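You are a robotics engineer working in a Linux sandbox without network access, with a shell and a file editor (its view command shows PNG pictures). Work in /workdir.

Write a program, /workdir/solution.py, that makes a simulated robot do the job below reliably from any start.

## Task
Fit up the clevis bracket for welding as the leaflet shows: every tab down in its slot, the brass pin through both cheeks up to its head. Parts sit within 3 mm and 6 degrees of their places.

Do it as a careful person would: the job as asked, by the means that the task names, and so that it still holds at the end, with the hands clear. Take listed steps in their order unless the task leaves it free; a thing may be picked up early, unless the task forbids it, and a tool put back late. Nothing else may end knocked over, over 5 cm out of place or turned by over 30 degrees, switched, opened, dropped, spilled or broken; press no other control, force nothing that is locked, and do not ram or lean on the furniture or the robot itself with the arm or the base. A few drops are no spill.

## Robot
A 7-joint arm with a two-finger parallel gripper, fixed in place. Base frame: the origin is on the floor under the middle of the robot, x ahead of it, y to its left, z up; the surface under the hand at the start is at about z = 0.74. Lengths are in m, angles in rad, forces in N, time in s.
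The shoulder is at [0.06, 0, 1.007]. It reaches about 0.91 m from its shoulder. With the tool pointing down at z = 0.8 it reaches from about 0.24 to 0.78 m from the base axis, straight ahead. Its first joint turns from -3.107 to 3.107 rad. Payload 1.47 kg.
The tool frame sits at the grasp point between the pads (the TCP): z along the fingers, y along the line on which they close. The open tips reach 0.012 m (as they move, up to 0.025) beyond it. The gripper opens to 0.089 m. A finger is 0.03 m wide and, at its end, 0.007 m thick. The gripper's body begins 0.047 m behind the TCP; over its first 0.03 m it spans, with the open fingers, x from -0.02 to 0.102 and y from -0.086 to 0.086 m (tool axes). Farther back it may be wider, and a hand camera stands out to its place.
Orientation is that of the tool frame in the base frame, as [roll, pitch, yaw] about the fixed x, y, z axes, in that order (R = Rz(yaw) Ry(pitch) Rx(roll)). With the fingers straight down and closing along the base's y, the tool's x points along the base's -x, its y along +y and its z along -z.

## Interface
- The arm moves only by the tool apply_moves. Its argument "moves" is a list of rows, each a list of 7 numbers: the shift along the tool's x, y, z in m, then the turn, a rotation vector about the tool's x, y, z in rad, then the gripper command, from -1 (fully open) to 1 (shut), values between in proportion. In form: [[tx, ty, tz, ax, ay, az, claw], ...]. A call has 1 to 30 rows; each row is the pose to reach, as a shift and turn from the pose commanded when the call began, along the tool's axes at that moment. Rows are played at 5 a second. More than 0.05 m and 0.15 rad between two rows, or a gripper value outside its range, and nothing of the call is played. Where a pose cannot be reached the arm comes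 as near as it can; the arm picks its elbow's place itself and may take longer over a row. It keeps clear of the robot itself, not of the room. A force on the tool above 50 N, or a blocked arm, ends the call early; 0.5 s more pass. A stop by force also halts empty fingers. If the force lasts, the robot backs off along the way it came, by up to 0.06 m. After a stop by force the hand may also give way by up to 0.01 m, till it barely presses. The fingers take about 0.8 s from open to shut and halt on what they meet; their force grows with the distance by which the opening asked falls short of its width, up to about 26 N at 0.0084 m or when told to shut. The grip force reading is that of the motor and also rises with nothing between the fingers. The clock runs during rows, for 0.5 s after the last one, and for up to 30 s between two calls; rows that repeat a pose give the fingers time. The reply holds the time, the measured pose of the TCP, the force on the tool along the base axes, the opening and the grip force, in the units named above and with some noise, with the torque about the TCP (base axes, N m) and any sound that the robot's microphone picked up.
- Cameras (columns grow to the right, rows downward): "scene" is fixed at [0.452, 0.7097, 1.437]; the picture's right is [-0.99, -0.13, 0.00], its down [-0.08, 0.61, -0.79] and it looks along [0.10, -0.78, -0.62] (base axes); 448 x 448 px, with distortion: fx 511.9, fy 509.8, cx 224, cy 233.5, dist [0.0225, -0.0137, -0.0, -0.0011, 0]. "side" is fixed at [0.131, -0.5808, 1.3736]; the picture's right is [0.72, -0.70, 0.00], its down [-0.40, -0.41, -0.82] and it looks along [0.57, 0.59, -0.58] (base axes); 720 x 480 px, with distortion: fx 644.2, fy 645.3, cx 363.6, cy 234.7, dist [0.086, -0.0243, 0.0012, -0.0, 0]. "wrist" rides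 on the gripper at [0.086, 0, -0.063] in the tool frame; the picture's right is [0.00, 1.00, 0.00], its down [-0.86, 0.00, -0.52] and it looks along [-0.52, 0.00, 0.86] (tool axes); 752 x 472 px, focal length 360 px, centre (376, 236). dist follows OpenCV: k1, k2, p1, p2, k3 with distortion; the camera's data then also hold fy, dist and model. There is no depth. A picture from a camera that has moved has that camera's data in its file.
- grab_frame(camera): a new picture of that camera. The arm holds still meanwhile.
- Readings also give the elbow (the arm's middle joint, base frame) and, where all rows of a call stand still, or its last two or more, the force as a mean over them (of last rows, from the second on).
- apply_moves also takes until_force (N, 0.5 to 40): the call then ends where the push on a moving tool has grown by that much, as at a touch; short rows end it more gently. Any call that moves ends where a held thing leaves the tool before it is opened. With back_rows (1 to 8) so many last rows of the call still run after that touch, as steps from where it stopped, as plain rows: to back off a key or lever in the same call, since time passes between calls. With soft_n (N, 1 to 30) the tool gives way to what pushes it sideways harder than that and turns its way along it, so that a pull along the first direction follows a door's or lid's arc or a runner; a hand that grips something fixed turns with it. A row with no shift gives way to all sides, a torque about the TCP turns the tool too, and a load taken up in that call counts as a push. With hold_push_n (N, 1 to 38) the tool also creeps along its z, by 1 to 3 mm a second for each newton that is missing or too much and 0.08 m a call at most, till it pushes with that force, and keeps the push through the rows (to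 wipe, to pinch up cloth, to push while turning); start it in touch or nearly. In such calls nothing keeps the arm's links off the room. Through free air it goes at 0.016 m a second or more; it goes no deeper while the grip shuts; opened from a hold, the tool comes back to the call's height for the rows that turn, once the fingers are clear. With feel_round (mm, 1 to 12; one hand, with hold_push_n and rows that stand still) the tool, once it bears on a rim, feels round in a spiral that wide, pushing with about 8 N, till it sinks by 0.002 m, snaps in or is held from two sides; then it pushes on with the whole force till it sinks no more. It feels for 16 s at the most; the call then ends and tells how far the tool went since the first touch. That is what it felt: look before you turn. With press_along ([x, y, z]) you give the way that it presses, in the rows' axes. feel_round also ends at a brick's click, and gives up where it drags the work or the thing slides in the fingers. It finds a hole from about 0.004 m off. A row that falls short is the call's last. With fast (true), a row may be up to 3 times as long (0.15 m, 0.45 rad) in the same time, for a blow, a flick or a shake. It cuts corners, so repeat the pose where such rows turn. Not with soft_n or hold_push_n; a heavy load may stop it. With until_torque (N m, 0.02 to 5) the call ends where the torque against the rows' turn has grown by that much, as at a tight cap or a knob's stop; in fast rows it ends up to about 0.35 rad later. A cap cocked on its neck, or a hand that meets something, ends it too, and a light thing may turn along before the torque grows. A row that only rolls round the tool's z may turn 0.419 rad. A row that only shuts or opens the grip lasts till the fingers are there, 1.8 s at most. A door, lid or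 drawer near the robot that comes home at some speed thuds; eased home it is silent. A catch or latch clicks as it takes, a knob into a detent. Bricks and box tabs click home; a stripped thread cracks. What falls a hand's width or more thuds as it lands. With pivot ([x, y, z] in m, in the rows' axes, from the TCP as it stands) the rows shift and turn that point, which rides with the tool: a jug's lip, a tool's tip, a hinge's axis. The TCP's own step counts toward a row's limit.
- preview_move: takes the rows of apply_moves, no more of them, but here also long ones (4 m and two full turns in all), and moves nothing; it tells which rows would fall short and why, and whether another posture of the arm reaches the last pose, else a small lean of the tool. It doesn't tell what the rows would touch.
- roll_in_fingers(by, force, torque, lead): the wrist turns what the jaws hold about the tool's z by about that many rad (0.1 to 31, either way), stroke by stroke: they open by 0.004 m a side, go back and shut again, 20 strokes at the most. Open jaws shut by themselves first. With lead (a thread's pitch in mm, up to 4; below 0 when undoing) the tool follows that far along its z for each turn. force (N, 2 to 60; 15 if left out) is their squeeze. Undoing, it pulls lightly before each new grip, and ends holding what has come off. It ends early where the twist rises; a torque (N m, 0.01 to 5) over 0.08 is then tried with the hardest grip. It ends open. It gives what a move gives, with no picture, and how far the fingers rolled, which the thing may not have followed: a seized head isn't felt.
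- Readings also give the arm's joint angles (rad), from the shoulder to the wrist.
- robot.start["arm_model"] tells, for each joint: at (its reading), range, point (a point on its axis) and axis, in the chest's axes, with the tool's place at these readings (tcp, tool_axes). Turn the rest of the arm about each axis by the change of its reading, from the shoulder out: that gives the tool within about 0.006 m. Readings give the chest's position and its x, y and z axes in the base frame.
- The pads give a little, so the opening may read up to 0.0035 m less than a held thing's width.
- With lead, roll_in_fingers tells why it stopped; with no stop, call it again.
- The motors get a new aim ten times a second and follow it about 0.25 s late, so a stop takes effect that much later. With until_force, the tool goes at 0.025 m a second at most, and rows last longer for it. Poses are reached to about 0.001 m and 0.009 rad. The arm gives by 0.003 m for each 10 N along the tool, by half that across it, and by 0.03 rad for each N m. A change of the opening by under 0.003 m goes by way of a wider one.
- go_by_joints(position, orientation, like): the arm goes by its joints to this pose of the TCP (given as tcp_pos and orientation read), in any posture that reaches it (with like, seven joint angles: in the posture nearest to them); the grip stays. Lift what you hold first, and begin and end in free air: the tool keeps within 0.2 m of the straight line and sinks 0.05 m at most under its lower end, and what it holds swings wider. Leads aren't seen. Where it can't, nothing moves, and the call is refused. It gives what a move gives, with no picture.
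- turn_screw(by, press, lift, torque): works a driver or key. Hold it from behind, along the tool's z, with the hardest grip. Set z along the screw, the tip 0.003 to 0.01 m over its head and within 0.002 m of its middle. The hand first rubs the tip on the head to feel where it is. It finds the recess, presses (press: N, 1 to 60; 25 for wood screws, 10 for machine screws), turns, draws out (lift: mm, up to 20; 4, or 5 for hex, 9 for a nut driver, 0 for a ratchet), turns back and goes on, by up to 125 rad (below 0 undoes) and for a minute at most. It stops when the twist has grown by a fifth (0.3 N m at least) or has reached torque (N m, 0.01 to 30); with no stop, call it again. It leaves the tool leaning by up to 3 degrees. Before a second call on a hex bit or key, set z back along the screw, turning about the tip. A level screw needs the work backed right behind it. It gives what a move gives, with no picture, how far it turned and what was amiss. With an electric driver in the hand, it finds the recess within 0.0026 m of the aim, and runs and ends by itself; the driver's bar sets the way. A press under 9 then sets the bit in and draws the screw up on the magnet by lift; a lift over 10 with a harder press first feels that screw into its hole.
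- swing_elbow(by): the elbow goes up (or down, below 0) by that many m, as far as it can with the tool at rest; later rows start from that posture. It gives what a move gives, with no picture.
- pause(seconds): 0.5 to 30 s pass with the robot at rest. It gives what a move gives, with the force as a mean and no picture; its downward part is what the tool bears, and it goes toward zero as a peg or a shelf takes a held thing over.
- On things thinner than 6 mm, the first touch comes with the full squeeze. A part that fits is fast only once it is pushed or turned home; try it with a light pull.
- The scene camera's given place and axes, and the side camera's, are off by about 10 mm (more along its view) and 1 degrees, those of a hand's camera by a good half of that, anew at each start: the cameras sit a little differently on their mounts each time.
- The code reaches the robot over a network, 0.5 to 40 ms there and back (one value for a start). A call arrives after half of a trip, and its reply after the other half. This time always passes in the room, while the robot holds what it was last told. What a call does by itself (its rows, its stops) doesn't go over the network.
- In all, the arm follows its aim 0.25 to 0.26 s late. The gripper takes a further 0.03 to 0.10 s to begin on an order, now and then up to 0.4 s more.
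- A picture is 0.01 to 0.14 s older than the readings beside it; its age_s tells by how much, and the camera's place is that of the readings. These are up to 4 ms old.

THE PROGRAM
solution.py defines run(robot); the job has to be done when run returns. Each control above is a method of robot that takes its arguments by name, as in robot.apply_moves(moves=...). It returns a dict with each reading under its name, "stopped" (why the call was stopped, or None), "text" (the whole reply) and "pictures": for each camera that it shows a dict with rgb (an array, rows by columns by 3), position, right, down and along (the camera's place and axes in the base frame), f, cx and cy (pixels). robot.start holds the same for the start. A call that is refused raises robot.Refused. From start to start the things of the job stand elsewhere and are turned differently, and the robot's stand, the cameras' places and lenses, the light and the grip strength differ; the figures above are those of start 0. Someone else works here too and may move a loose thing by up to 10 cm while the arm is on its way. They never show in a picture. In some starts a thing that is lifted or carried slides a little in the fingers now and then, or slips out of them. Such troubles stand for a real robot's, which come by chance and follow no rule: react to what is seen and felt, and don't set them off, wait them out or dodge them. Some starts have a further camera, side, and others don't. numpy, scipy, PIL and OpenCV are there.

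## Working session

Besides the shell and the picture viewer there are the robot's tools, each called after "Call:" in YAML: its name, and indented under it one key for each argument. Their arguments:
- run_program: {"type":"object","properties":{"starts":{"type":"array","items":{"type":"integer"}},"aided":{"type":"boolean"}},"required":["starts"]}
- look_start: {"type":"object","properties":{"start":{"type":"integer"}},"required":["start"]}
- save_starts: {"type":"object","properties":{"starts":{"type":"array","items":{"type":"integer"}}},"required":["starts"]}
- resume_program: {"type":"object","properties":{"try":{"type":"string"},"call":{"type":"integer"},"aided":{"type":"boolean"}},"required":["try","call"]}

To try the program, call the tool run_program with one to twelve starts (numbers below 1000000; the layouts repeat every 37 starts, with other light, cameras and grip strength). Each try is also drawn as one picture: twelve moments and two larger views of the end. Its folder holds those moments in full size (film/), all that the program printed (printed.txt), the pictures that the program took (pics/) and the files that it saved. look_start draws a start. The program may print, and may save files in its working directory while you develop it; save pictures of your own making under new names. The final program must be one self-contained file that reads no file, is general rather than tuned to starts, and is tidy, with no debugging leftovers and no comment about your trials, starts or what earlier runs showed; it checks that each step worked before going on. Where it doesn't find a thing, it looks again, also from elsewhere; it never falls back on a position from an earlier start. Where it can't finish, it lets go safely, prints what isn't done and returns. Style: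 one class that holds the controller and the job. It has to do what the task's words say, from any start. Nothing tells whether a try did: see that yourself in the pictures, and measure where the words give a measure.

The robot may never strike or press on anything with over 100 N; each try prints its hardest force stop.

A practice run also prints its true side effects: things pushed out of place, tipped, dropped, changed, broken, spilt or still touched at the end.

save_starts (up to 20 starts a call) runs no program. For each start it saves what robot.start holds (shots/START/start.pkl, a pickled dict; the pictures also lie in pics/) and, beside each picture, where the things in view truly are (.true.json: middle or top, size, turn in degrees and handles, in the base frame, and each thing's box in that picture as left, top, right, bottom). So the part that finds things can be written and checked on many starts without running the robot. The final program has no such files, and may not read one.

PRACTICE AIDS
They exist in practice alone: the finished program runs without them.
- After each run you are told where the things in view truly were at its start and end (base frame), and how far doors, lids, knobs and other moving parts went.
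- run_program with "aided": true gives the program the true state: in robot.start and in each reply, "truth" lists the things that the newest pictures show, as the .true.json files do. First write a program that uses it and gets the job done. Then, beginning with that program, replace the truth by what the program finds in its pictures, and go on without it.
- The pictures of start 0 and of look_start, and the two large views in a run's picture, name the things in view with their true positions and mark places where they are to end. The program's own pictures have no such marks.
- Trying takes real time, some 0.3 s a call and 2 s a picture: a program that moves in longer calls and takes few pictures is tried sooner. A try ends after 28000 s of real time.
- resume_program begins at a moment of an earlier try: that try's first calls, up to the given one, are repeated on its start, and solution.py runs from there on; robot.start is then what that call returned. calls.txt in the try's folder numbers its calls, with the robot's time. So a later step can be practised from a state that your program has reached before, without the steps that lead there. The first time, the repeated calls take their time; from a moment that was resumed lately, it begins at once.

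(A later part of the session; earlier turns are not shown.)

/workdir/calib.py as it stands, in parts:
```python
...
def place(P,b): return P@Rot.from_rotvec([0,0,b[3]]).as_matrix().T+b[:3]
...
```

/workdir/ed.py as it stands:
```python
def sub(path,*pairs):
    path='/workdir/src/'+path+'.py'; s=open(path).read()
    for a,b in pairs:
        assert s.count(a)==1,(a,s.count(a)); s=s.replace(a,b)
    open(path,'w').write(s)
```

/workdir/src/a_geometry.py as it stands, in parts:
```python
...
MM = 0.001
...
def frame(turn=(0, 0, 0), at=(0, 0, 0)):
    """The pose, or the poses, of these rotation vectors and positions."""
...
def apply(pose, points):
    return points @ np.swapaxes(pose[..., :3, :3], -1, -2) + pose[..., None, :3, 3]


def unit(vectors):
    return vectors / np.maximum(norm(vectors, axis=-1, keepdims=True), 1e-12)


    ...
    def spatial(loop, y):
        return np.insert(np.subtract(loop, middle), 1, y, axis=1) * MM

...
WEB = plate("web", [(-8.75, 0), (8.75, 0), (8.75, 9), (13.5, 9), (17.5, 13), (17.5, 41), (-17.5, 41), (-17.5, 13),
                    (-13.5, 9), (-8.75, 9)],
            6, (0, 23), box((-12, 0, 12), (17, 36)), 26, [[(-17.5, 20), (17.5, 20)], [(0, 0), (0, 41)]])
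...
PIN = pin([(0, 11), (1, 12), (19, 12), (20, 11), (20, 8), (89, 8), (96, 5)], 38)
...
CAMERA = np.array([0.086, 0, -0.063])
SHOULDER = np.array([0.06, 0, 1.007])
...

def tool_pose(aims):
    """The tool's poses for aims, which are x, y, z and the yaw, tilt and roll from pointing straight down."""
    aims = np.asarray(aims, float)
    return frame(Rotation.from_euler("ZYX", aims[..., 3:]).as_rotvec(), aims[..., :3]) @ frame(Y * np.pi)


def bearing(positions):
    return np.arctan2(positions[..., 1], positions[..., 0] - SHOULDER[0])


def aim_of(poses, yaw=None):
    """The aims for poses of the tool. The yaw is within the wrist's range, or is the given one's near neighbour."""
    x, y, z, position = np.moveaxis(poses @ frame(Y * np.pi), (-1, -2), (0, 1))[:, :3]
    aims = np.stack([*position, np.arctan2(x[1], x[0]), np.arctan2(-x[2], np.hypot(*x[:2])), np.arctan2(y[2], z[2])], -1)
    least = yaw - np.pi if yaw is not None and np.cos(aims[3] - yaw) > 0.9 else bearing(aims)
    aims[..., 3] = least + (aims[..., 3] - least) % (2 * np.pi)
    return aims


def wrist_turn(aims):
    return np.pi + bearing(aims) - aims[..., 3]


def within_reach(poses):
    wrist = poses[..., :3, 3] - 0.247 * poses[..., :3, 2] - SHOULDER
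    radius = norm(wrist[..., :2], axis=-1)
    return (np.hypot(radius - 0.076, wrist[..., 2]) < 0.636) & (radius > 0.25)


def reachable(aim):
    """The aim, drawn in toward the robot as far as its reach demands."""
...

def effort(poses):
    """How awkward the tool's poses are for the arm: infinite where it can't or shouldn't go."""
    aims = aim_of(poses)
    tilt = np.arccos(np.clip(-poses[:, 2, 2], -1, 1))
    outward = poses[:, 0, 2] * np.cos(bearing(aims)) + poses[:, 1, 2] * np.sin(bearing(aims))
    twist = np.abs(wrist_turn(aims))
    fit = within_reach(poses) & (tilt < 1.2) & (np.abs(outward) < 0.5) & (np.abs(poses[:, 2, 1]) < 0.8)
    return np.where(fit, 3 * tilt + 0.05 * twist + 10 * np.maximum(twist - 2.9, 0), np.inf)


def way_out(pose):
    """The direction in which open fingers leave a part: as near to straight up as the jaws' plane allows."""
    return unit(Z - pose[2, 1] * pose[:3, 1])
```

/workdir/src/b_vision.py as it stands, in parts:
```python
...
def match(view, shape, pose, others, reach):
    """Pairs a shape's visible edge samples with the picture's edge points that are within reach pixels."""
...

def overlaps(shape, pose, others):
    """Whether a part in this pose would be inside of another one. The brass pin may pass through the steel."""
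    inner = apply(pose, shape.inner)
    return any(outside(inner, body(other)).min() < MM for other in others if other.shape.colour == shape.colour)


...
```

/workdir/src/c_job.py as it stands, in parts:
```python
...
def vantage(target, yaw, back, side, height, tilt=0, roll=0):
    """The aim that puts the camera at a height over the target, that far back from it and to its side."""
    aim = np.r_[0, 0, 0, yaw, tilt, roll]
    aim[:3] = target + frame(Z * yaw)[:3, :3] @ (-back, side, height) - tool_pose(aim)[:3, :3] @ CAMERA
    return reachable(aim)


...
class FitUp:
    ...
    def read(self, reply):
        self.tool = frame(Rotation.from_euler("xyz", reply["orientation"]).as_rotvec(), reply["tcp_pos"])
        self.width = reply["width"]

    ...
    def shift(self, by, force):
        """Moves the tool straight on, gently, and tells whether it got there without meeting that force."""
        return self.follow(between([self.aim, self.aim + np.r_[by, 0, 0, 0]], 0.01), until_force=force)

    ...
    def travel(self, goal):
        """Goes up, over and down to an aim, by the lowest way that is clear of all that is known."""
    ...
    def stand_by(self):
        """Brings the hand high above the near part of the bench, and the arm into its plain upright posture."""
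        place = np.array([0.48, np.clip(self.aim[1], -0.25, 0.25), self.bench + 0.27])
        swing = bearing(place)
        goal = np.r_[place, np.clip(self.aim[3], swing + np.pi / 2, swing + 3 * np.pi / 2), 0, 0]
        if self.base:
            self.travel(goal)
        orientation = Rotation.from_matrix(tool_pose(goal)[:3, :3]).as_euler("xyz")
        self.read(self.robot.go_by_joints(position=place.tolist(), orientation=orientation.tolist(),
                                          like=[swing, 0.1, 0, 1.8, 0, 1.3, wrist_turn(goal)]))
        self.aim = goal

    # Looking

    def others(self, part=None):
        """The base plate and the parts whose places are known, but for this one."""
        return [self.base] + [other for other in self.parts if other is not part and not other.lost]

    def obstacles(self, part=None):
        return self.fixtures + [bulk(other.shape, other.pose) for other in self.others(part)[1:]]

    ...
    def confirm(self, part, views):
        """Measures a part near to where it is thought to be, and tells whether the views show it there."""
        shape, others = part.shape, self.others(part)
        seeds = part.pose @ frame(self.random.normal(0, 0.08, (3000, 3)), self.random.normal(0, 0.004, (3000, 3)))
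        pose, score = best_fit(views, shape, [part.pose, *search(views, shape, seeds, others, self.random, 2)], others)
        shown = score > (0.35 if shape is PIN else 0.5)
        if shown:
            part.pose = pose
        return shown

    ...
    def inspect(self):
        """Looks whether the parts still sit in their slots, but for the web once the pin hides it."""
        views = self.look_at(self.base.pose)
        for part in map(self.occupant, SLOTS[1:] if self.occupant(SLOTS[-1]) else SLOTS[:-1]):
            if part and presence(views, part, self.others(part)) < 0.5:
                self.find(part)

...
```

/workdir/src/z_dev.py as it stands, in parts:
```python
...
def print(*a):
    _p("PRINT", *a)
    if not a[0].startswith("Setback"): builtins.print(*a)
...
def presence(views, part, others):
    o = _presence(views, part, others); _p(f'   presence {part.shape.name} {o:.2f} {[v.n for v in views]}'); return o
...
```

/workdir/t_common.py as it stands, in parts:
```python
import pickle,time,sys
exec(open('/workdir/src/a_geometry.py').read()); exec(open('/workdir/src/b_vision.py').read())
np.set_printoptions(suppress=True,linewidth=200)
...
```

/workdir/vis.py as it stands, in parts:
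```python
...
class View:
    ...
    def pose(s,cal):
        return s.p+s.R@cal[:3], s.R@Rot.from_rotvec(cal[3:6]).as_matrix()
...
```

```bash
cd /workdir; python3 summ.py 019; grep -E "^(FIND|HOOK|PLAN|PRINT|BASE)|fit |found|truth|_force|_push" runs/019_start7/dbg.txt | tail -32 | cut -c1-210
```

```text
019_start0 HOOK drop web [-121.   23.   50.] <Setback: the web slipped out of the fingers.> FIND web lost=True c55 I HOOK drop cheek [-32. -42.  62.] <Setback: caught again.> [stage c w0.008 c10] SLID pic 40 [ -0.5  0.6 -23. ] [0.1 0. 0.1] [stage c w0.008 c10] I I HOOK drop cheek [-12. 268.  61.] <Setback: the cheek slipped out of the fingers.> FIND cheek lost=True c204 HOOK noplan cheek cpu 1.0 HOOK nudge False [ 0.653  0.303  0.799  5.236 -0.     0.   ] [ 0.045 -0.078  0.   ] FIND cheek lost=True c232 HOOK nudge True [ 0.66   0.234  0.775  2.094 -0.     0.   ] [0.052 0.03  0.   ] FIND cheek lost=True c265 [stage c w0.084 c25] [stage c w0.084 c25] SLID pic 85 [-0.4 -1.5 0.1] [ 0.  0.1 -0.1] [stage c w0.084 c25] I [stage c w0.084 c10] [stage c w0.084 c10] I I HOOK drop gusset [ -34. -164.   62.] <Setback: the gusset slipped out of the fingers.> FIND gusset lost=True c412 HOOK noplan gusset cpu 1.0 HOOK nudge False [ 0.639 -0.12   0.778  3.142 -0.     0.   ] [-0.09  0.    0.  ] FIND gusset lost=True c457 HOOK nudge True [ 0.592 -0.12   0.774  3.403 -0.     0.   ] [-0.058 -0.016  0.   ] FIND gusset lost=True c490 [stage g w0.043 c25] [stage g w0.043 c25] I [stage g w0.043 c25] [stage g w0.043 c25] I [stage g w0.043 c25] [stage g w0.043 c25] I [stage g w0.043 c25] [stage g w0.043 c25] I [stage g w0.043 c25] [stage g w0.043 c25] I [stage g w0.043 c25] [stage g w0.043 c25] I [stage g w0.043 c25] [stage g w0.043 c25] I [stage g w0.036 c10] [stage g w0.036 c10] I I HOOK drop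 gusset [-87. -24.  46.] <Setback: the gusset slipped out of the fingers.> FIND gusset lost=True c838 I HOOK drop gusset [ 15. -52.  42.] <Setback: caught again.> [stage g w0.006 c10] SLID pic 240 [ 0.7 -0.5 -21.7] [ 0.1 -0.  0. ] [stage g w0.006 c10] I feel I HOOK drop gusset [  -5. -193.   48.] <Setback: the gusset slipped out of the fingers.> FIND gusset lost=True c986 HOOK nudge True [ 0.567 -0.179  0.779  1.309 -0.     0.   ] [0.008 0.029 0.   ] FIND gusset lost=True c1017 [stage g w0.043 c25] [stage g w0.043 c25] I [stage g w0.043 c25] [stage g w0.043 c25] I [stage g w0.043 c25] <Setback: the fingers didn't shut on the gusset.> [stage g w0.043 c25] [stage g w0.043 c25] I [stage g w0.043 c25] [stage g w0.043 c25] I [stage g w0.043 c25] [stage g w0.043 c25] I [stage g w0.043 c25] [stage g w0.043 c25] I [stage g w0.036 c10] [stage g w0.036 c10] I feel I HOOK drop pin [  -1. -102.   65.] <Setback: the pin slipped out of the fingers.> FIND pin lost=True c1366 HOOK noplan pin cpu 0.1 HOOK nudge False [ 0.621 -0.073  0.785  5.236 -0.     0.   ] [-0.052 -0.03   0.   ] FIND pin lost=True c1412 HOOK noplan pin cpu 0.1 HOOK nudge False [ 0.589 -0.091  0.783  3.403 -0.     0.   ] [-0.087 -0.023  0.   ] FIND pin lost=True c1449 HOOK noplan pin cpu 0.2 HOOK nudge False [ 0.576 -0.165  0.776  2.88  -0.     0.   ] [-0.087  0.023  0.   ] FIND pin lost=True c1494 SLID pic 406 [ 0.5 -0.3 -1.8] [-0.5 -0. -0.2] I <The bracket is fitted up.> END 2931.2 cpu 327.436 | min presence [(0.45, 'web'), (0.49, 'web')] min fit [(0.16, 'cheek'), (0.29, 'web')] pin rel ['[-0.4 -7.8 48.9]']
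019_start7 HOOK drop web [-105.   44.   45.] <Setback: the web slipped out of the fingers.> FIND web lost=True c57 I HOOK drop cheek [-127.   -9.   58.] <Setback: the cheek slipped out of the fingers.> FIND cheek lost=True c127 I HOOK drop cheek [-48. 203.  59.] <Setback: the cheek slipped out of the fingers.> FIND cheek lost=True c200 HOOK noplan cheek cpu 1.0 HOOK nudge False [ 0.539  0.315  0.8    3.403 -0.     0.   ] [-0.029 -0.008  0.   ] FIND cheek lost=True c228 HOOK nudge True [ 0.478  0.263  0.775  2.356 -0.     0.   ] [-0.021  0.021  0.   ] FIND cheek lost=True c262 [stage c w0.084 c10] [stage c w0.084 c10] <Setback: the arm stopped on its way.> [stage c w0.084 c10] <Setback: the arm stopped on its way.> <Setback: the arm stopped on its way.> <Setback: the arm stopped on its way.> <Setback: the arm stopped on its way.> <Setback: the arm stopped on its way.> <Setback: the arm stopped on its way.> <Setback: the arm stopped on its way.> <Setback: the arm stopped on its way.> <Setback: the arm stopped on its way.> <Setback: the arm stopped on its way.> <Setback: the arm stopped on its way.> <Not done. Not in place: cheek, gusset, gusset, gusset, gusset, pin.> END 604.6 cpu 87.15259 | min presence [(0.85, 'cheek'), (0.94, 'cheek')] min fit [(0.16, 'cheek'), (0.3, 'web')] pin rel ['[-164.7  183.2  -14.2]']
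      truth [0.455, 0.286, 0.744] 149.0 90 est-true [-0.6  0.3 -0.8]
PLAN cheek pick [0.467 0.279 0.76  2.619 1.129 0.018] put [ 0.467  0.31   0.766  3.792 -0.436  0.   ] width 0.084 cost 1.45 10 room 2.5 2.5 cpu 1.1
  c294 t572 n5 [0.467 0.278 0.759 2.619 1.129 0.018] e[-1.1  1.2 -0.2] w[ 1. -3. -0.] F[-0.1, 0.5, 1.5] q[-0.3  2.1 -1.  -0.5] 0.0889 until_force=10 
  c296 t574 n3 [0.467 0.278 0.779 2.619 1.129 0.018] e[-1.2  0.1 -0.7] w[-4. -0.  4.] F[0.3, -0.1, -3.1] q[-0.4  2.1 -1.  -0.6] 0.0836 until_force=20 
PLAN cheek pick [0.466 0.278 0.779 2.631 1.131 0.027] put [ 0.468  0.31   0.768  3.792 -0.434  0.   ] width 0.084 cost 1.45 10 room 2.5 2.5 cpu 0.1
PRINT Setback: the arm stopped on its way.
PLAN cheek pick [ 0.467  0.307  0.801  3.662 -0.276  0.002] put [ 0.468  0.31   0.768  3.792 -0.434  0.   ] width 0.084 cost 1.45 10 room 2.5 2.5 cpu 0.1
  c299 t582 n7 [ 0.466  0.306  0.739  3.669 -0.279  0.006] e[-1.1  0.3 32.7] w[ 1.  3. -1.] F[-0.8, 0.7, -2.7] q[ 0.7  2.5 -1.6 -2.8] 0.0836 until_force=5 in row 5: the force on the tool changed by as much
  c301 t586 n5 [ 0.465  0.306  0.817  3.669 -0.279  0.006] e[-0.  -1.  -0.7] w[ 1.  3. -1.] F[0.7, 0.0, 0.2] q[ 0.7  2.5 -1.7 -2.8] 0.0887 until_force=10 
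PRINT Setback: the arm stopped on its way.
  c303 t588 n5 [ 0.463  0.305  0.894  3.671 -0.272  0.004] e[ -1.   -1.  -35.5] w[ 1.  3. -1.] F[-0.1, 0.3, -0.1] q[ 0.2  3.  -1.7 -3. ] 0.0887 until_force=10 
PRINT Setback: the arm stopped on its way.
  c305 t590 n5 [ 0.461  0.303  0.916  3.671 -0.262  0.001] e[ -1.3  -0.8 -35.3] w[ 1.  2. -1.] F[0.6, 1.3, 0.4] q[ 0.2  3.  -1.7 -3. ] 0.0887 until_force=10 
PRINT Setback: the arm stopped on its way.
  c307 t591 n5 [ 0.459  0.302  0.933  3.673 -0.257 -0.004] e[ -0.9  -0.7 -38.3] w[-1.  1.  0.] F[-0.1, -0.7, -0.6] q[ 0.2  3.  -1.7 -3. ] 0.0887 until_force=10 
PRINT Setback: the arm stopped on its way.
  c309 t593 n5 [ 0.457  0.3    0.947  3.671 -0.249 -0.   ] e[ -0.8   0.7 -41. ] w[-1.  2.  2.] F[-1.1, 0.0, -0.3] q[ 0.2  3.  -1.7 -3. ] 0.0887 until_force=10 
PRINT Setback: the arm stopped on its way.
  c311 t594 n5 [ 0.455  0.3    0.956  3.673 -0.249 -0.   ] e[ -1.   -2.2 -35.3] w[ 7. -5. -1.] F[1.7, 0.0, 0.5] q[ 0.3  3.  -1.7 -2.9] 0.0887 until_force=10 
PRINT Setback: the arm stopped on its way.
  c313 t596 n5 [ 0.453  0.295  0.975  3.674 -0.236 -0.006] e[ -2.5   0.4 -37.5] w[ 8. -4. -1.] F[-0.1, -0.2, -0.1] q[ 0.1  3.1 -1.6 -3. ] 0.0887 until_force=10 
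PRINT Setback: the arm stopped on its way.
  c315 t598 n5 [ 0.45   0.295  0.986  3.674 -0.228 -0.011] e[ -1.5  -0.3 -37.2] w[ 1. -9. -0.] F[-0.8, -0.6, -1.0] q[ 0.1  3.1 -1.7 -3. ] 0.0887 until_force=10 
PRINT Setback: the arm stopped on its way.
  c317 t599 n5 [ 0.447  0.293  0.997  3.673 -0.22  -0.007] e[ -0.9  -0.6 -41.3] w[ 0. -0.  0.] F[0.3, 0.3, 0.1] q[ 0.2  3.1 -1.7 -3. ] 0.0887 until_force=10 
PRINT Setback: the arm stopped on its way.
  c319 t601 n5 [ 0.446  0.292  1.005  3.673 -0.211 -0.011] e[ -0.7   0.  -42.5] w[-1.  2. -0.] F[1.9, -0.1, 0.8] q[ 0.2  3.1 -1.7 -3. ] 0.0887 until_force=10 
PRINT Setback: the arm stopped on its way.
  c321 t602 n5 [ 0.444  0.291  1.012  3.673 -0.201 -0.006] e[ -0.6  -0.6 -42.4] w[ 0. -0. -0.] F[0.5, -0.4, -0.2] q[ 0.2  3.1 -1.6 -3. ] 0.0887 until_force=10 
PRINT Setback: the arm stopped on its way.
  c323 t604 n5 [ 0.442  0.29   1.018  3.673 -0.201 -0.006] e[ -0.8  -0.6 -42.6] w[ 0. -0. -0.] F[-0.6, 0.3, -0.6] q[ 0.2  3.1 -1.7 -3. ] 0.0887 until_force=10 
PRINT Not done. Not in place: cheek, gusset, gusset, gusset, gusset, pin.
```

```bash
cd /workdir; grep -nE "^  c(28[0-9]|29[0-9]|30[0-2]) " runs/019_start7/dbg.txt | cut -c1-190; grep -E "^(HOOK|PLAN|PRINT|BASE)|found" runs/019_start0/dbg.txt | awk '/0.592/{f=1} f' | head -40 | cut -c1-170
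```

```text
286:  c281 t544 n7 [0.451 0.26  0.891 2.187 0.    0.   ] e[-1. -0. -1.] w[-1. -2.  1.] F[0.3, 0.2, -0.2] q[-0.1  0.   0.9  1.5] 0.0889 
287:  c283 t546 n7 [0.337 0.265 0.891 2.187 0.    0.   ] e[-0.5  0.4 -0.4] w[-1. -2.  1.] F[-0.1, -0.2, 0.5] q[-0.  -0.   0.9  1.7] 0.0889 
288:  c286 t553 n30 [0.435 0.283 0.891 5.329 0.    0.   ] e[-0.1  0.9  0.1] w[ 1.  2. -2.] F[-0.3, -0.4, 0.4] q[-0.1  0.   0.9 -1.5] 0.0889 
293:  c289 t566 n30 [0.467 0.279 0.805 2.619 1.129 0.018] e[-0.1  1.   0.9] w[ 0. -2.  2.] F[-0.1, 0.3, -0.5] q[-0.4  2.1 -1.  -0.6] 0.0889 
295:  c291 t567 n2 [0.468 0.278 0.804 2.619 1.129 0.018] e[-0.4  0.3  1. ] w[-1. -1.  0.] F[-0.2, 0.3, 0.4] q[-0.4  2.1 -1.  -0.6] 0.0889 
296:  c292 t568 n2 [0.468 0.279 0.804 2.619 1.129 0.018] e[-0.1  0.8  0.1] w[ 0. -2.  2.] F[0.4, -0.3, -0.7] q[-0.4  2.1 -1.  -0.6] 0.0889 
297:  c293 t569 n2 [0.468 0.278 0.804 2.619 1.129 0.018] e[0.1 1.  0.8] w[ 0. -2.  2.] F[0.2, -0.1, 0.6] q[-0.4  2.1 -1.  -0.6] 0.0889 
298:  c294 t572 n5 [0.467 0.278 0.759 2.619 1.129 0.018] e[-1.1  1.2 -0.2] w[ 1. -3. -0.] F[-0.1, 0.5, 1.5] q[-0.3  2.1 -1.  -0.5] 0.0889 until_force=10 
299:  c295 t573 n3 [0.467 0.278 0.759 2.619 1.129 0.018] e[-1.6  2.1  0.6] w[ 5. -6.  6.] F[-0.5, 1.9, 2.4] q[-0.4  2.1 -1.  -0.5] 0.0836 
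300:  c296 t574 n3 [0.467 0.278 0.779 2.619 1.129 0.018] e[-1.2  0.1 -0.7] w[-4. -0.  4.] F[0.3, -0.1, -3.1] q[-0.4  2.1 -1.  -0.6] 0.0836 until_force=20 
303:  c297 t579 n21 [ 0.468  0.31   0.802  3.792 -0.434  0.   ] e[-0.7 -3.6 -1. ] w[  86. -133. -130.] F[0.4, -1.0, -2.3] q[ 0.7  2.6 -1.6 -2.9] 0.0836 
306:  c298 t580 n5 [ 0.468  0.31   0.802  3.792 -0.434  0.   ] e[-1.3 -4.2  0.9] w[  82. -132. -121.] F[-0.6, -0.8, -3.0] q[ 0.7  2.5 -1.7 -2.9] 0.0836 
307:  c299 t582 n7 [ 0.466  0.306  0.739  3.669 -0.279  0.006] e[-1.1  0.3 32.7] w[ 1.  3. -1.] F[-0.8, 0.7, -2.7] q[ 0.7  2.5 -1.6 -2.8] 0.0836 until_force=5 in row 5: the force on the tool
308:  c300 t583 n3 [ 0.465  0.306  0.772  3.669 -0.279  0.006] e[0.1 0.  0. ] w[ 1.  3. -1.] F[-0.5, 0.1, 0.3] q[ 0.7  2.5 -1.6 -2.8] 0.0887 
309:  c301 t586 n5 [ 0.465  0.306  0.817  3.669 -0.279  0.006] e[-0.  -1.  -0.7] w[ 1.  3. -1.] F[0.7, 0.0, 0.2] q[ 0.7  2.5 -1.7 -2.8] 0.0887 until_force=10 
310:  c302 t587 n11 [0.48  0.25  1.009 3.669 0.    0.   ] e[ -16.6   54.9 -160.1] w[-140.  233.    2.] F[0.1, 0.2, 0.4] q[ 0.2  3.  -1.7 -3. ] 0.0887 
HOOK nudge True [ 0.592 -0.12   0.774  3.403 -0.     0.   ] [-0.058 -0.016  0.   ]
   found rel [ -35.8 -127.7  -15.1] [-103.4  -88.4  -14. ] cpu 6.4
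   found rel [ -35.8 -127.9  -15.2] [-122.1  -87.8  -32.7] cpu 1.5
PLAN gusset pick [ 0.539 -0.122  0.764  1.58   0.021 -0.032] put [ 0.401 -0.146  0.764  2.733 -0.    -0.   ] width 0.043 cost 1.00 25 room 2.6 4.3 cpu 1.2
PLAN gusset pick [ 0.541 -0.123  0.785  1.58   0.019 -0.03 ] put [ 0.401 -0.146  0.765  2.733 -0.002 -0.   ] width 0.043 cost 1.00 25 room 6.0 5.1 cpu 0.0
   found rel [-170.  -149.8  -15.6] [-59.  -88.1 -36.7] cpu 1.3
   found rel [-170.2 -149.7  -15.4] [-69.5 -88.3 -47.2] cpu 1.9
PLAN gusset pick [ 0.4   -0.146  0.764  2.75   0.021 -0.02 ] put [ 0.401 -0.146  0.764  2.733 -0.    -0.   ] width 0.043 cost 1.00 25 room 2.9 4.3 cpu 1.3
PLAN gusset pick [ 0.4   -0.146  0.783  2.747  0.022 -0.018] put [ 0.401 -0.146  0.765  2.733  0.003 -0.   ] width 0.043 cost 1.00 25 room 6.0 5.1 cpu 0.0
   found rel [-169.1 -149.7  -15.4] [-82.3 -87.8 -60. ] cpu 1.7
   found rel [-169.  -149.8  -15.6] [-72.7 -88.1 -50.8] cpu 1.1
PLAN gusset pick [ 0.401 -0.146  0.764  2.758  0.026 -0.021] put [ 0.401 -0.146  0.764  2.733 -0.    -0.   ] width 0.043 cost 1.00 25 room 2.5 4.3 cpu 0.7
PLAN gusset pick [ 0.4   -0.146  0.782  2.755  0.026 -0.016] put [ 0.401 -0.146  0.765  2.733  0.    -0.   ] width 0.043 cost 1.00 25 room 6.0 5.2 cpu 0.0
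   found rel [-169.5 -149.3  -15.4] [-85.5 -87.2 -62.5] cpu 1.2
   found rel [-169.4 -149.5  -15.2] [-64.7 -87.1 -42.3] cpu 1.5
PLAN gusset pick [ 0.4   -0.146  0.764  2.749  0.034 -0.037] put [ 0.401 -0.146  0.764  2.733 -0.    -0.   ] width 0.043 cost 1.00 25 room 2.1 4.3 cpu 1.1
PLAN gusset pick [ 0.4   -0.146  0.784  2.753  0.037 -0.036] put [ 0.402 -0.147  0.766  2.733  0.003 -0.   ] width 0.043 cost 1.00 25 room 6.0 5.4 cpu 0.0
   found rel [-169.7 -151.   -15.2] [-81.2 -87.3 -58.8] cpu 1.7
   found rel [-169.7 -151.   -15.6] [-63.7 -87.8 -41.6] cpu 1.4
PLAN gusset pick [ 0.4   -0.148  0.764  2.755  0.026 -0.029] put [ 0.401 -0.146  0.764  2.733 -0.    -0.   ] width 0.043 cost 1.00 25 room 2.1 4.3 cpu 1.0
PLAN gusset pick [ 0.4   -0.147  0.784  2.756  0.028 -0.027] put [ 0.4   -0.146  0.766  2.733  0.002 -0.   ] width 0.043 cost 1.00 25 room 6.0 5.4 cpu 0.0
   found rel [-169.5 -150.1  -15.6] [-82.4 -87.4 -59.6] cpu 1.8
   found rel [-169.5 -150.1  -15.4] [-67.8 -87.4 -45.6] cpu 1.6
PLAN gusset pick [ 0.4   -0.147  0.764  2.753  0.033 -0.032] put [ 0.401 -0.146  0.764  2.733 -0.    -0.   ] width 0.043 cost 1.00 25 room 2.1 4.3 cpu 1.2
PLAN gusset pick [ 0.399 -0.147  0.784  2.753  0.033 -0.032] put [ 0.401 -0.146  0.766  2.733  0.004 -0.   ] width 0.043 cost 1.00 25 room 6.0 5.5 cpu 0.0
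   found rel [-170.3 -149.4  -15.6] [-76.4 -88.7 -54.6] cpu 1.6
   found rel [-170.3 -149.5  -15.5] [-74.3 -87.8 -52.5] cpu 1.8
PLAN gusset pick [ 0.4   -0.146  0.764  2.76   0.031 -0.024] put [ 0.401 -0.146  0.764  2.733 -0.    -0.   ] width 0.043 cost 1.00 25 room 2.4 4.3 cpu 1.1
PLAN gusset pick [ 0.398 -0.146  0.783  2.758  0.03  -0.023] put [ 0.401 -0.146  0.766  2.733  0.    -0.   ] width 0.043 cost 1.00 25 room 6.0 5.4 cpu 0.0
   found rel [-170.2 -149.8  -15.2] [-71.8 -87.8 -49.6] cpu 1.4
   found rel [-169.9 -150.2  -15.5] [-36.8 -88.4 -15.2] cpu 2.2
PLAN gusset pick [ 0.41  -0.142  0.764  1.177  1.107 -0.017] put [ 0.426 -0.144  0.769  3.256 -0.436  0.   ] width 0.036 cost 1.45 10 room 2.2 3.6 cpu 1.1
PLAN gusset pick [ 0.411 -0.143  0.784  1.186  1.105 -0.011] put [ 0.426 -0.144  0.768  3.256 -0.436  0.   ] width 0.036 cost 1.45 10 room 6.0 2.7 cpu 0.1
   found rel [-170.5 -148.4    1.2] [97.1 -0.3  0.3] cpu 1.4
   found rel [-170.7 -148.2    1.8] [97.2 -0.4  0.4] cpu 1.6
PLAN gusset pick [ 0.403 -0.14   0.781  1.695  0.007 -0.007] put [ 0.602  0.049  0.79   1.57  -0.     0.   ] width 0.006 cost 0.38 0 room 9.0 5.8 cpu 1.0
PLAN gusset pick [ 0.402 -0.141  0.8    1.695  0.011 -0.007] put [0.602 0.048 0.791 1.57  0.004 0.   ] width 0.006 cost 0.38 0 room 9.0 5.5 cpu 0.0
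   found rel [27.8 41.4 10.5] [90.2 -0.3  0.5] cpu 1.7
   found rel [  51.1 -223.2    4.8] [-0.4 -0.2  0.6] cpu 1.6
PLAN gusset pick [ 0.633 -0.223  0.784 -0.007  0.011 -0.004] put [ 0.546  0.049  0.79   1.57  -0.     0.   ] width 0.006 cost 0.38 0 room 9.0 5.8 cpu 1.2
```

```bash
cd /workdir; cat src/x_settle.py; cat > t32.py <<'E'
import re,glob,numpy as np
from scipy.spatial.transform import Rotation as R
D=[]
for f in glob.glob('runs/01[2-9]_*/dbg.txt'):
    for l in open(f):
        m=re.match(r'  c\d+ t\d+ n\d+ \[(.*?)\] e\[(.*?)\] w\[(.*?)\] F.*? q\[(.*?)\]',l)
        if m:
            a,e,w,q=(np.array(x.split(),float) for x in m.groups())
            if len(q)==4 and abs(e).max()<6 and abs(w).max()<30: D.append(np.r_[a,q])
D=np.unique(np.round(D,2),axis=0); print(D.shape)
Rm=R.from_euler('ZYX',D[:,3:6]); up=Rm.apply([0,0,1]); th=np.arccos(up[:,2].clip(-1,1)); ax=np.cross([0,0,1],up); lean=ax/np.maximum(np.linalg.norm(ax,axis=1,keepdims=True),1e-9)*th[:,None]
x=(R.from_rotvec(-lean)*Rm).apply([1,0,0]); yaw=np.arctan2(x[:,1],x[:,0]); yaw=D[:,3]+(yaw-D[:,3]+np.pi)%(2*np.pi)-np.pi
b=np.arctan2(D[:,1],D[:,0]-.06); r=np.hypot(D[:,1],D[:,0]-.06)
t=lean[:,0]*np.cos(b)+lean[:,1]*np.sin(b); o=-(-lean[:,0]*np.sin(b)+lean[:,1]*np.cos(b))
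wt=np.pi+b-yaw
flat=th<0.05
A=np.c_[np.ones(len(D)),r,D[:,2]-0.78]; c=np.linalg.lstsq(A[flat],D[flat,8],rcond=None)[0]; print('j6 fit',c,np.std(A[flat]@c-D[flat,8]),'j7 err flat',np.std(D[flat,9]-wt[flat]),np.abs(D[flat,9]-wt[flat]).max())
np.set_printoptions(suppress=True,linewidth=200,precision=2)
sel=np.flatnonzero((th>0.3)&(D[:,2]<0.8))
seen=set()
for i in sel:
    k=(round(r[i],1),round(o[i],1),round(t[i],1),round(wt[i]))
    if k in seen: continue
    seen.add(k)
    a=A[i]@c
    print(np.array([r[i],D[i,2],o[i],t[i]]),'q',D[i,6:],'j7-wt %.2f'%(D[i,9]-wt[i]),'model %.2f j6 %.2f'%(np.arctan2(t[i],a-o[i]),np.hypot(t[i],a-o[i])))
E
python3 t32.py
```

```text
class Test(Dev):
    def work(s):
        s.stand_by(); s.wood=np.zeros(3)
        B=np.array([.575,0,.758])
        for turn,tilt,roll,side in ((0.25,0.3,0,.05),(0.5,0,0.3,-.03),(0.75,0.55,0,0),(1,0,0,.07),(1.25,0,0,-.07),(1.5,0.3,-0.3,0),(1.75,0.55,0,.05)):
            s.travel(vantage(B,turn*np.pi,0.2*np.tan(0.33-tilt),side-0.2*np.tan(roll),0.2,tilt,roll))
            s.shoot(); time.sleep(.3); s.shoot(); s.read(s.robot.pause(seconds=.5)); s.shoot()
(3108, 10)
j6 fit [0.10963944 1.13741875 2.65933907] 0.08140748880960386 j7 err flat 0.11191256968051908 0.8415926535897935
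[ 0.37  0.77 -0.31  0.04] q [-0.5  0.2  0.9 -0.2] j7-wt -0.20 model 0.05 j6 0.81
[0.4  0.76 0.04 0.95] q [-0.7  1.2  1.4 -2.9] j7-wt -1.36 model 1.11 j6 1.06
[0.4  0.76 0.03 1.13] q [-2.  -0.5  1.  -1.7] j7-wt -0.14 model 1.17 j6 1.23
[ 0.4   0.76 -0.33 -0.51] q [-1.   0.2  1.  -1. ] j7-wt 0.00 model -0.55 j6 0.99
[ 0.38  0.76  0.01 -1.11] q [2.1 0.1 0.9 2. ] j7-wt 0.43 model -1.17 j6 1.21
[ 0.39  0.77 -0.39 -0.21] q [ 0.8 -0.6  1.1  0. ] j7-wt 0.49 model -0.22 j6 0.93
[ 0.42  0.76 -0.44 -0.  ] q [-2.2 -0.6  1.2  0.4] j7-wt 0.40 model -0.00 j6 0.97
[ 0.4   0.77 -0.14 -1.01] q [ 0.7 -1.1  1.6  2.9] j7-wt 1.18 model -0.98 j6 1.22
[0.5  0.76 0.03 1.12] q [-0.4  1.2  1.6 -2.7] j7-wt -1.15 model 1.08 j6 1.27
[0.4  0.78 0.44 0.73] q [-0.6  1.5  1.  -2.7] j7-wt -1.67 model 1.40 j6 0.74
[ 0.48  0.76 -0.54 -0.29] q [ 0.6 -0.6  1.5 -0.1] j7-wt 0.39 model -0.25 j6 1.18
[ 0.5   0.76  0.47 -1.03] q [-0.4  2.1 -1.  -0.5] j7-wt -1.63 model -1.42 j6 1.04
[ 0.51  0.77 -0.44 -0.  ] q [-0.8  0.6  1.4 -0.4] j7-wt -0.40 model -0.00 j6 1.11
[ 0.48  0.76  0.52 -0.82] q [ 0.2 -1.6  1.   2.6] j7-wt 1.62 model -1.47 j6 0.83
[ 0.44  0.76 -0.09 -1.14] q [1.9 0.5 1.1 1.7] j7-wt 0.05 model -1.06 j6 1.30
[ 0.44  0.78  0.38 -0.21] q [ 0.  -1.4  0.2 -1.4] j7-wt 1.21 model -0.73 j6 0.32
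[ 0.45  0.77  0.01 -0.35] q [-0.8  0.   0.6  1.7] j7-wt 0.15 model -0.54 j6 0.68
[ 0.45  0.76 -0.   -1.16] q [ 0.2 -1.1  1.5  2.8] j7-wt 1.20 model -1.11 j6 1.29
[ 0.48  0.77 -0.38 -0.96] q [ 0.1 -0.8  1.6  2.7] j7-wt 0.75 model -0.76 j6 1.39
[ 0.49  0.76 -0.02 -1.12] q [ 0.  -1.   1.4  2.6] j7-wt 1.01 model -1.06 j6 1.28
[ 0.49  0.77 -0.39  0.21] q [ 0.4 -0.1  1.2  0.5] j7-wt 0.00 model 0.20 j6 1.05
[ 0.49  0.78 -0.13 -0.4 ] q [ 0.3 -0.6  1.  -0.7] j7-wt 0.53 model -0.46 j6 0.89
[0.51 0.76 0.28 1.09] q [ 1.2 -0.4  0.7 -1.6] j7-wt -0.26 model 1.25 j6 1.14
[ 0.51  0.79 -0.01 -0.55] q [ 0.  -0.7  1.  -0.9] j7-wt 0.65 model -0.65 j6 0.91
[ 0.57  0.79 -0.11 -0.54] q [ 0.3 -0.8  1.2 -0.8] j7-wt 0.57 model -0.54 j6 1.04
[0.64 0.78 0.51 0.05] q [ 0.1  0.1  0.  -0.2] j7-wt -0.14 model 0.15 j6 0.33
[0.64 0.78 0.   0.35] q [-0.1  0.5  1.   1.2] j7-wt -0.37 model 0.40 j6 0.91
```

```bash
cd /workdir; for r in runs/01[5-9]*; do echo $r $(grep -E "presence \w+ \S+ \[[0-9]+, " $r/dbg.txt | awk '{printf "%s%s ", substr($2,1,1), $3}'); done; grep -A14 "presence web 0.4" runs/019_start0/dbg.txt | grep -vE "^  c[0-9]" | cut -c1-150; echo; for r in runs/01[5-9]*; do echo $r $(grep -A12 "INSERT True" $r/dbg.txt | grep -E " fit " | awk '{printf "%s%s ", substr($2,1,1), $3}'); done
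```

```text
runs/015_start0
runs/015_start17
runs/016_start1 w0.73 c0.85 c0.85 g0.75 g0.94 g0.76 g0.79 c0.92 c0.89 g0.73 g0.92 g0.74 g0.78 p0.78
runs/016_start2
runs/016_start39 w0.63 c0.77 c0.77 g0.73 g0.75 g0.59 g0.78 c0.84 c0.87 g0.71 g0.71 g0.66 g0.71 p0.72
runs/016_start4 w0.58 c0.80 c0.76 g0.79 g0.81 g0.56 g0.70 c0.85 c0.81 g0.64 g0.77 g0.58 g0.67 p0.74
runs/017_start0
runs/017_start12
runs/017_start3
runs/017_start7
runs/018_start0
runs/018_start12
runs/018_start3
runs/018_start7
runs/019_start0 w0.61 c0.75 c0.80 g0.82 g0.81 g0.70 g0.65 w0.45 c0.69 c0.73 g0.81 g0.83 g0.64 g0.78 w0.54 c0.72 c0.80 g0.85 g0.82 g0.69 g0.68 w0.49 c0.73 c0.81 g0.86 g0.81 g0.74 g0.69 w0.57 c0.72 c0.79 g0.81 g0.76 g0.70 g0.70 c0.76 c0.81 g0.63 g0.84 g0.72 g0.70 p0.83
runs/019_start7
   presence web 0.45 [354, 355, 356]
FIND web lost=False c1389
      fit web 0.54 [573.8   0.2 771.7] [88.3 -0.4  2.6] from first 1.1mm views [357, 358, 359]
   found rel [-0.6 -0.4 13.8] [88.3 -0.4  2.6] cpu 1.6
      truth [0.575, 0.0, 0.769] 90.0 0 est-true [-1.1  0.1  0.2]
   presence cheek 0.69 [354, 355, 356]
   presence cheek 0.73 [354, 355, 356]
   presence gusset 0.81 [354, 355, 356]
   presence gusset 0.83 [354, 355, 356]
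   presence gusset 0.64 [354, 355, 356]
   presence gusset 0.78 [354, 355, 356]
FIND pin lost=False c1396
--
   presence web 0.49 [383, 384, 385]
FIND web lost=False c1474
      fit web 0.55 [574.1   0.8 771.3] [89.7 -0.4 -0.7] from first 1.5mm views [386, 387, 388]
   found rel [-0.4  0.2 13.4] [89.7 -0.4 -0.7] cpu 1.7
      truth [0.575, 0.0, 0.769] 90.0 0 est-true [-0.9  0.9 -0.2]
   presence cheek 0.73 [383, 384, 385]
   presence cheek 0.81 [383, 384, 385]
   presence gusset 0.86 [383, 384, 385]
   presence gusset 0.81 [383, 384, 385]
   presence gusset 0.74 [383, 384, 385]
   presence gusset 0.69 [383, 384, 385]
FIND pin lost=False c1481

runs/015_start0 w0.82 c0.67 c0.76 g0.81 g0.73 g0.80 g0.80 p0.56 p0.63
runs/015_start17 w0.89 c0.86 c0.88 g0.76 g0.82 g0.72 g0.84 p0.57
runs/016_start1 w0.86 c0.79 c0.79 g0.91 g0.92 g0.76 g0.80 g0.93 g0.89 p0.77
runs/016_start2 w0.71 c0.76 c0.83 g0.82 g0.83 g0.77
runs/016_start39 w0.72 c0.75 c0.80 g0.82 g0.71 g0.73 g0.83 p0.74
runs/016_start4 w0.71 c0.65 c0.75 g0.79 g0.71 g0.75 g0.77 p0.78
runs/017_start0 w0.77 c0.88 c0.63
runs/017_start12 w0.82 c0.91 c0.77 c0.77
runs/017_start3 w0.87 w0.88 w0.68 c0.93 c0.79 c0.90 c0.89 c0.76 g0.94 g0.77 g0.86 g0.93 g0.75 g0.75
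runs/017_start7 w0.83 c0.87 c0.87 c0.84 c0.86 g0.83
runs/018_start0 w0.93 w0.79 c0.86 c0.90 c0.63
runs/018_start12 w0.83 c0.80 c0.76 g0.89
runs/018_start3 w0.70 c0.92 c0.87 c0.79 c0.75
runs/018_start7 w0.83 w0.90 w0.79 c0.83 c0.93 c0.87
runs/019_start0 w0.81 c0.89 c0.67 c0.86 c0.86 c0.74 g0.78 g0.76 g0.76 g0.77 g0.79 g0.72 g0.76 g0.90 g0.79 g0.81 g0.92 g0.77 g0.81 g0.76 g0.78 g0.80 g0.78 g0.77 g0.90 g0.78 p0.79
runs/019_start7 w0.78 c0.82
```

```bash
cd /workdir; cp -r src src_bak_019; python3 - <<'E'
from ed import sub
s=open('src/a_geometry.py').read()
a=s.index("def tool_pose(aims)"); b=s.index("def within_reach")
s=s[:a]+'''def tool_pose(aims):
    """The tool's poses for aims, which are x, y, z, the yaw, and the lean from straight down about x and y."""
    aims = np.asarray(aims, float)
    return frame(aims[..., 4:] @ (X, Y), aims[..., :3]) @ frame(Z * aims[..., 3:4]) @ frame(Y * np.pi)


def aim_of(poses, yaw=None):
    """The aims for poses of the tool. The yaw is within the wrist's range, or is the given one's near neighbour."""
    up = -poses[..., :3, 2]
    lean = unit(np.cross(Z, up)) * np.arccos(up[..., 2:].clip(-1, 1))
    x, y = np.split(-(frame(-lean) @ poses)[..., :2, 0], 2, axis=-1)
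    aims = np.concatenate([poses[..., :3, 3], np.arctan2(y, x), lean[..., :2]], -1)
    off = yaw - aims[3] if yaw is not None and np.cos(yaw - aims[3]) > 0.9 else wrist(aims)[1]
    aims[..., 3] += 2 * np.pi * np.round(off / (2 * np.pi))
    return aims


def bearing(positions):
    return np.arctan2(positions[..., 1], positions[..., 0] - SHOULDER[0])


def wrist(aims):
    """Roughly how far the wrist is bent away from the forearm for aims near the bench, and its last joint's angle."""
    sine, cosine = np.sin(bearing(aims)), np.cos(bearing(aims))
    bend = 0.5 - aims[..., 4] * sine + aims[..., 5] * cosine
    sideways = aims[..., 4] * cosine + aims[..., 5] * sine
    return bend, np.pi + bearing(aims) - np.arctan2(sideways, bend) - aims[..., 3]


'''+s[b:]
a=s.index("def effort(poses)"); b=s.index("def way_out")
s=s[:a]+'''def effort(poses):
    """How awkward the tool's poses are for the arm: infinite where it can't or shouldn't go."""
    aims = aim_of(poses)
    lean, (bend, twist) = norm(aims[:, 4:], axis=1), wrist(aims)
    fit = within_reach(poses) & (lean < 1.2) & (bend > 0.15) & (bend < 1.1) & (np.abs(poses[:, 2, 1]) < 0.8)
    return np.where(fit, 3 * lean + 0.05 * abs(twist) + 10 * np.maximum(abs(twist) + 0.2 * lean - 2.9, 0), np.inf)


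'''+s[b:]
s=s.replace('''    wrist = poses[..., :3, 3] - 0.247 * poses[..., :3, 2] - SHOULDER
    radius = norm(wrist[..., :2], axis=-1)
    return (np.hypot(radius - 0.076, wrist[..., 2]) < 0.636) & (radius > 0.25)''','''    arm = poses[..., :3, 3] - 0.247 * poses[..., :3, 2] - SHOULDER
    radius = norm(arm[..., :2], axis=-1)
    return (np.hypot(radius - 0.076, arm[..., 2]) < 0.636) & (radius > 0.25)''')
open('src/a_geometry.py','w').write(s)
sub('b_vision',('''def overlaps(shape, pose, others):''','''def settled(shape, pose, bench):
    """The pose, made exact if it is that of a plate which lies flat on the bench."""
    normal, level = pose[:3, 1] * np.sign(pose[2, 1]), bench + shape.thick / 2
    if shape is PIN or normal[2] < 0.995 or abs(pose[2, 3] - level) > 1.2 * MM:
        return pose
    return frame(np.cross(normal, Z), (*pose[:2, 3], level)) @ frame(at=-pose[:3, 3]) @ pose


def overlaps(shape, pose, others):'''))
sub('c_job',('''    aim = np.r_[0, 0, 0, yaw, tilt, roll]
    aim[:3] = target + frame(Z * yaw)[:3, :3] @ (-back, side, height) - tool_pose(aim)[:3, :3] @ CAMERA
''','''    turn = frame(Z * yaw)[:3, :3]
    aim = np.r_[0, 0, 0, yaw, turn[:2, :2] @ (roll, tilt)]
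    aim[:3] = target + turn @ (-back, side, height) - tool_pose(aim)[:3, :3] @ CAMERA
'''),
('''        if self.base:
            self.travel(goal)
        orientation = Rotation.from_matrix(tool_pose(goal)[:3, :3]).as_euler("xyz")
        self.read(self.robot.go_by_joints(position=place.tolist(), orientation=orientation.tolist(),
                                          like=[swing, 0.1, 0, 1.8, 0, 1.3, wrist_turn(goal)]))
        self.aim = goal
''','''        orientation = Rotation.from_matrix(tool_pose(goal)[:3, :3]).as_euler("xyz")
        if self.base:
            with suppress(RuntimeError):
                self.travel(goal)
        if self.tool[2, 3] < place[2] - 0.05:
            self.shift(Z * (place[2] - self.tool[2, 3]), 10)
        if self.tool[2, 3] < place[2] - 0.1:
            raise RuntimeError("the hand can't rise")
        with suppress(self.robot.Refused):
            self.read(self.robot.go_by_joints(position=place.tolist(), orientation=orientation.tolist(),
                                              like=[swing, 0.1, 0, 1.8, 0, 1.3, wrist(goal)[1]]))
            self.aim = goal
'''),
('''        if shown:
            part.pose = pose
''','''        if shown:
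            part.pose = settled(shape, pose, self.bench)
'''),
('''presence(views, part, self.others(part)) < 0.5:''','''presence(views, part, self.others(part)) < (0.3 if part.shape is WEB else 0.5):'''))
E
grep -n "wrist_turn" src/*.py t*.py | head; cat t8.py; cat t_common.py | head -30
```

```text
from t_common import *
exec(open('/workdir/src/c_job.py').read())
cal=pickle.load(open('cal12.pkl','rb'))
def fake(s):
    m,b=cal[s]; L,V,w=loadrun(f'runs/012_start{s}',m,8)
    J=FitUp(Record(start=L[0][2])); J.wood=w; J.mount=m; J.base=Record(shape=BASE,pose=b); J.bench=b[2,3]-.018
    J.map_fixtures(V); return J,V,L
if __name__=='__main__':
  for s in map(int,sys.argv[1:]):
    J,V,L=fake(s); b=J.base.pose; t=time.time(); J.identify(V); print(s,show(b),'identify',round(time.time()-t,1),[p.lost for p in J.parts])
    print([((f.low+.01-b[:3,3]).round(3),(f.high-.01-b[:3,3]).round(3)) for f in J.fixtures[2:]])
    jig=[p for p,a in patches(V,'jig',.748,.3) if .01<a<.04]; print(rectangle(jig[0]).mean(0)-b[:2,3])
    def follow(aims,**k):
        J.path=aims; J.aim=aims[-1].copy(); J.tool=tool_pose(J.aim); return True
    J.follow=follow
    for place in SLOTS:
        seated=[J.occupant(o) for o in SLOTS]
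        part=min([p for p in J.parts if p.shape is place.shape and not any(p is o for o in seated)],key=lambda p:norm((p.pose-b)[:3,3]))
        t=time.time(); g,tg=J.plan(part,place); ob=J.obstacles(part)
        print(part.shape.name,round(time.time()-t,2),'pick',aim_of(part.pose@g.pose).round(3),'put',aim_of(tg.pose@g.pose).round(3),'cost',round(g.cost,2),tg.cost,'room',round(room(part.shape,part.pose,g,ob)*1000,1),round(room(part.shape,tg.pose,g,ob)*1000,1))
        J.aim=aim_of(frame(at=Z*.02)@part.pose@g.pose); J.tool=tool_pose(J.aim); J.held,J.hold,J.width=part,g,g.width
        above=frame(at=tg.lead-tg.way*tg.depth)@tg.pose; near=above.copy(); near[0,3]=b[0,3]-FRONT
        for goal in (near,above):
            t=time.time(); J.travel(aim_of(goal@g.pose)); low=(tool_pose(J.path)@inv(g.pose)@np.append(part.shape.foot,1))[:,2]
            print('     rows',len(J.path),'foot top',round(low.max()-J.bench,3),round(time.time()-t,2))
        J.held=None; part.pose=tg.pose
import pickle,time,sys
exec(open('/workdir/src/a_geometry.py').read()); exec(open('/workdir/src/b_vision.py').read())
np.set_printoptions(suppress=True,linewidth=200)
def draw(view,things,scale=2,edges_too=False):
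    im=cv2.resize(view.rgb[...,::-1],None,fx=scale,fy=scale,interpolation=cv2.INTER_CUBIC)
    im=(255*(im/255.)**.75).astype(np.uint8)
    if edges_too:
        for p in view.points: im[int((p[1]+.5)*scale)%len(im),int((p[0]+.5)*scale)%im.shape[1]]=(255,255,0)
    for t in things:
        sh,px,an,le=visible(view,t.shape,t.pose,[o for o in things if o is not t])
        for p in px: cv2.circle(im,(int((p[0]+.5)*scale),int((p[1]+.5)*scale)),1 if scale>2 else 0,(0,255,0),-1)
    return im
def toolof(r): return frame(Rotation.from_euler('xyz',r['orientation']).as_rotvec(),r['tcp_pos'])
def woodof(P): return np.median(np.concatenate([log_colours(p['rgb'][:260:3,200:550:3]).reshape(-1,3) for p in P]),0)
def mk(l,wood,mount):
    p=l[1]['pictures']['wrist']; v=make_view(p,toolof(l[2]),l[2]['width'],wood,mount); v.rgb=p['rgb']; return v
def loadrun(path,mount=None,n=None):
    L=pickle.load(open(path+'/log.pkl','rb'))
    wood=woodof([l[1]['pictures']['wrist'] for l in L[:8]])
    return L,[mk(l,wood,mount) for l in L[:n]],wood
def show(T): return (T[:3,3]*1000).round(2),np.degrees(Rotation.from_matrix(T[:3,:3]).as_euler('ZYX')).round(2)
def truths(B):
    B=np.array([round(B[0]/.025)*.025,round(B[1]/.025)*.025,.743]); out=[]
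    for sh,at,yaw in [(CHEEK,(0,.235,0),0),(CHEEK,(0,.293,0),0),(WEB,(0,.179,0),np.pi/2)]+[(GUSSET,(.0555,y,0),0) for y in (-.169,-.223,-.277,-.331)]+[(PIN,(-.045,-.212+.048,.023),np.pi/2)]:
        out.append(Record(shape=sh,pose=frame(Z*yaw,B+at)@frame(at=-sh.foot)))
    return out
```

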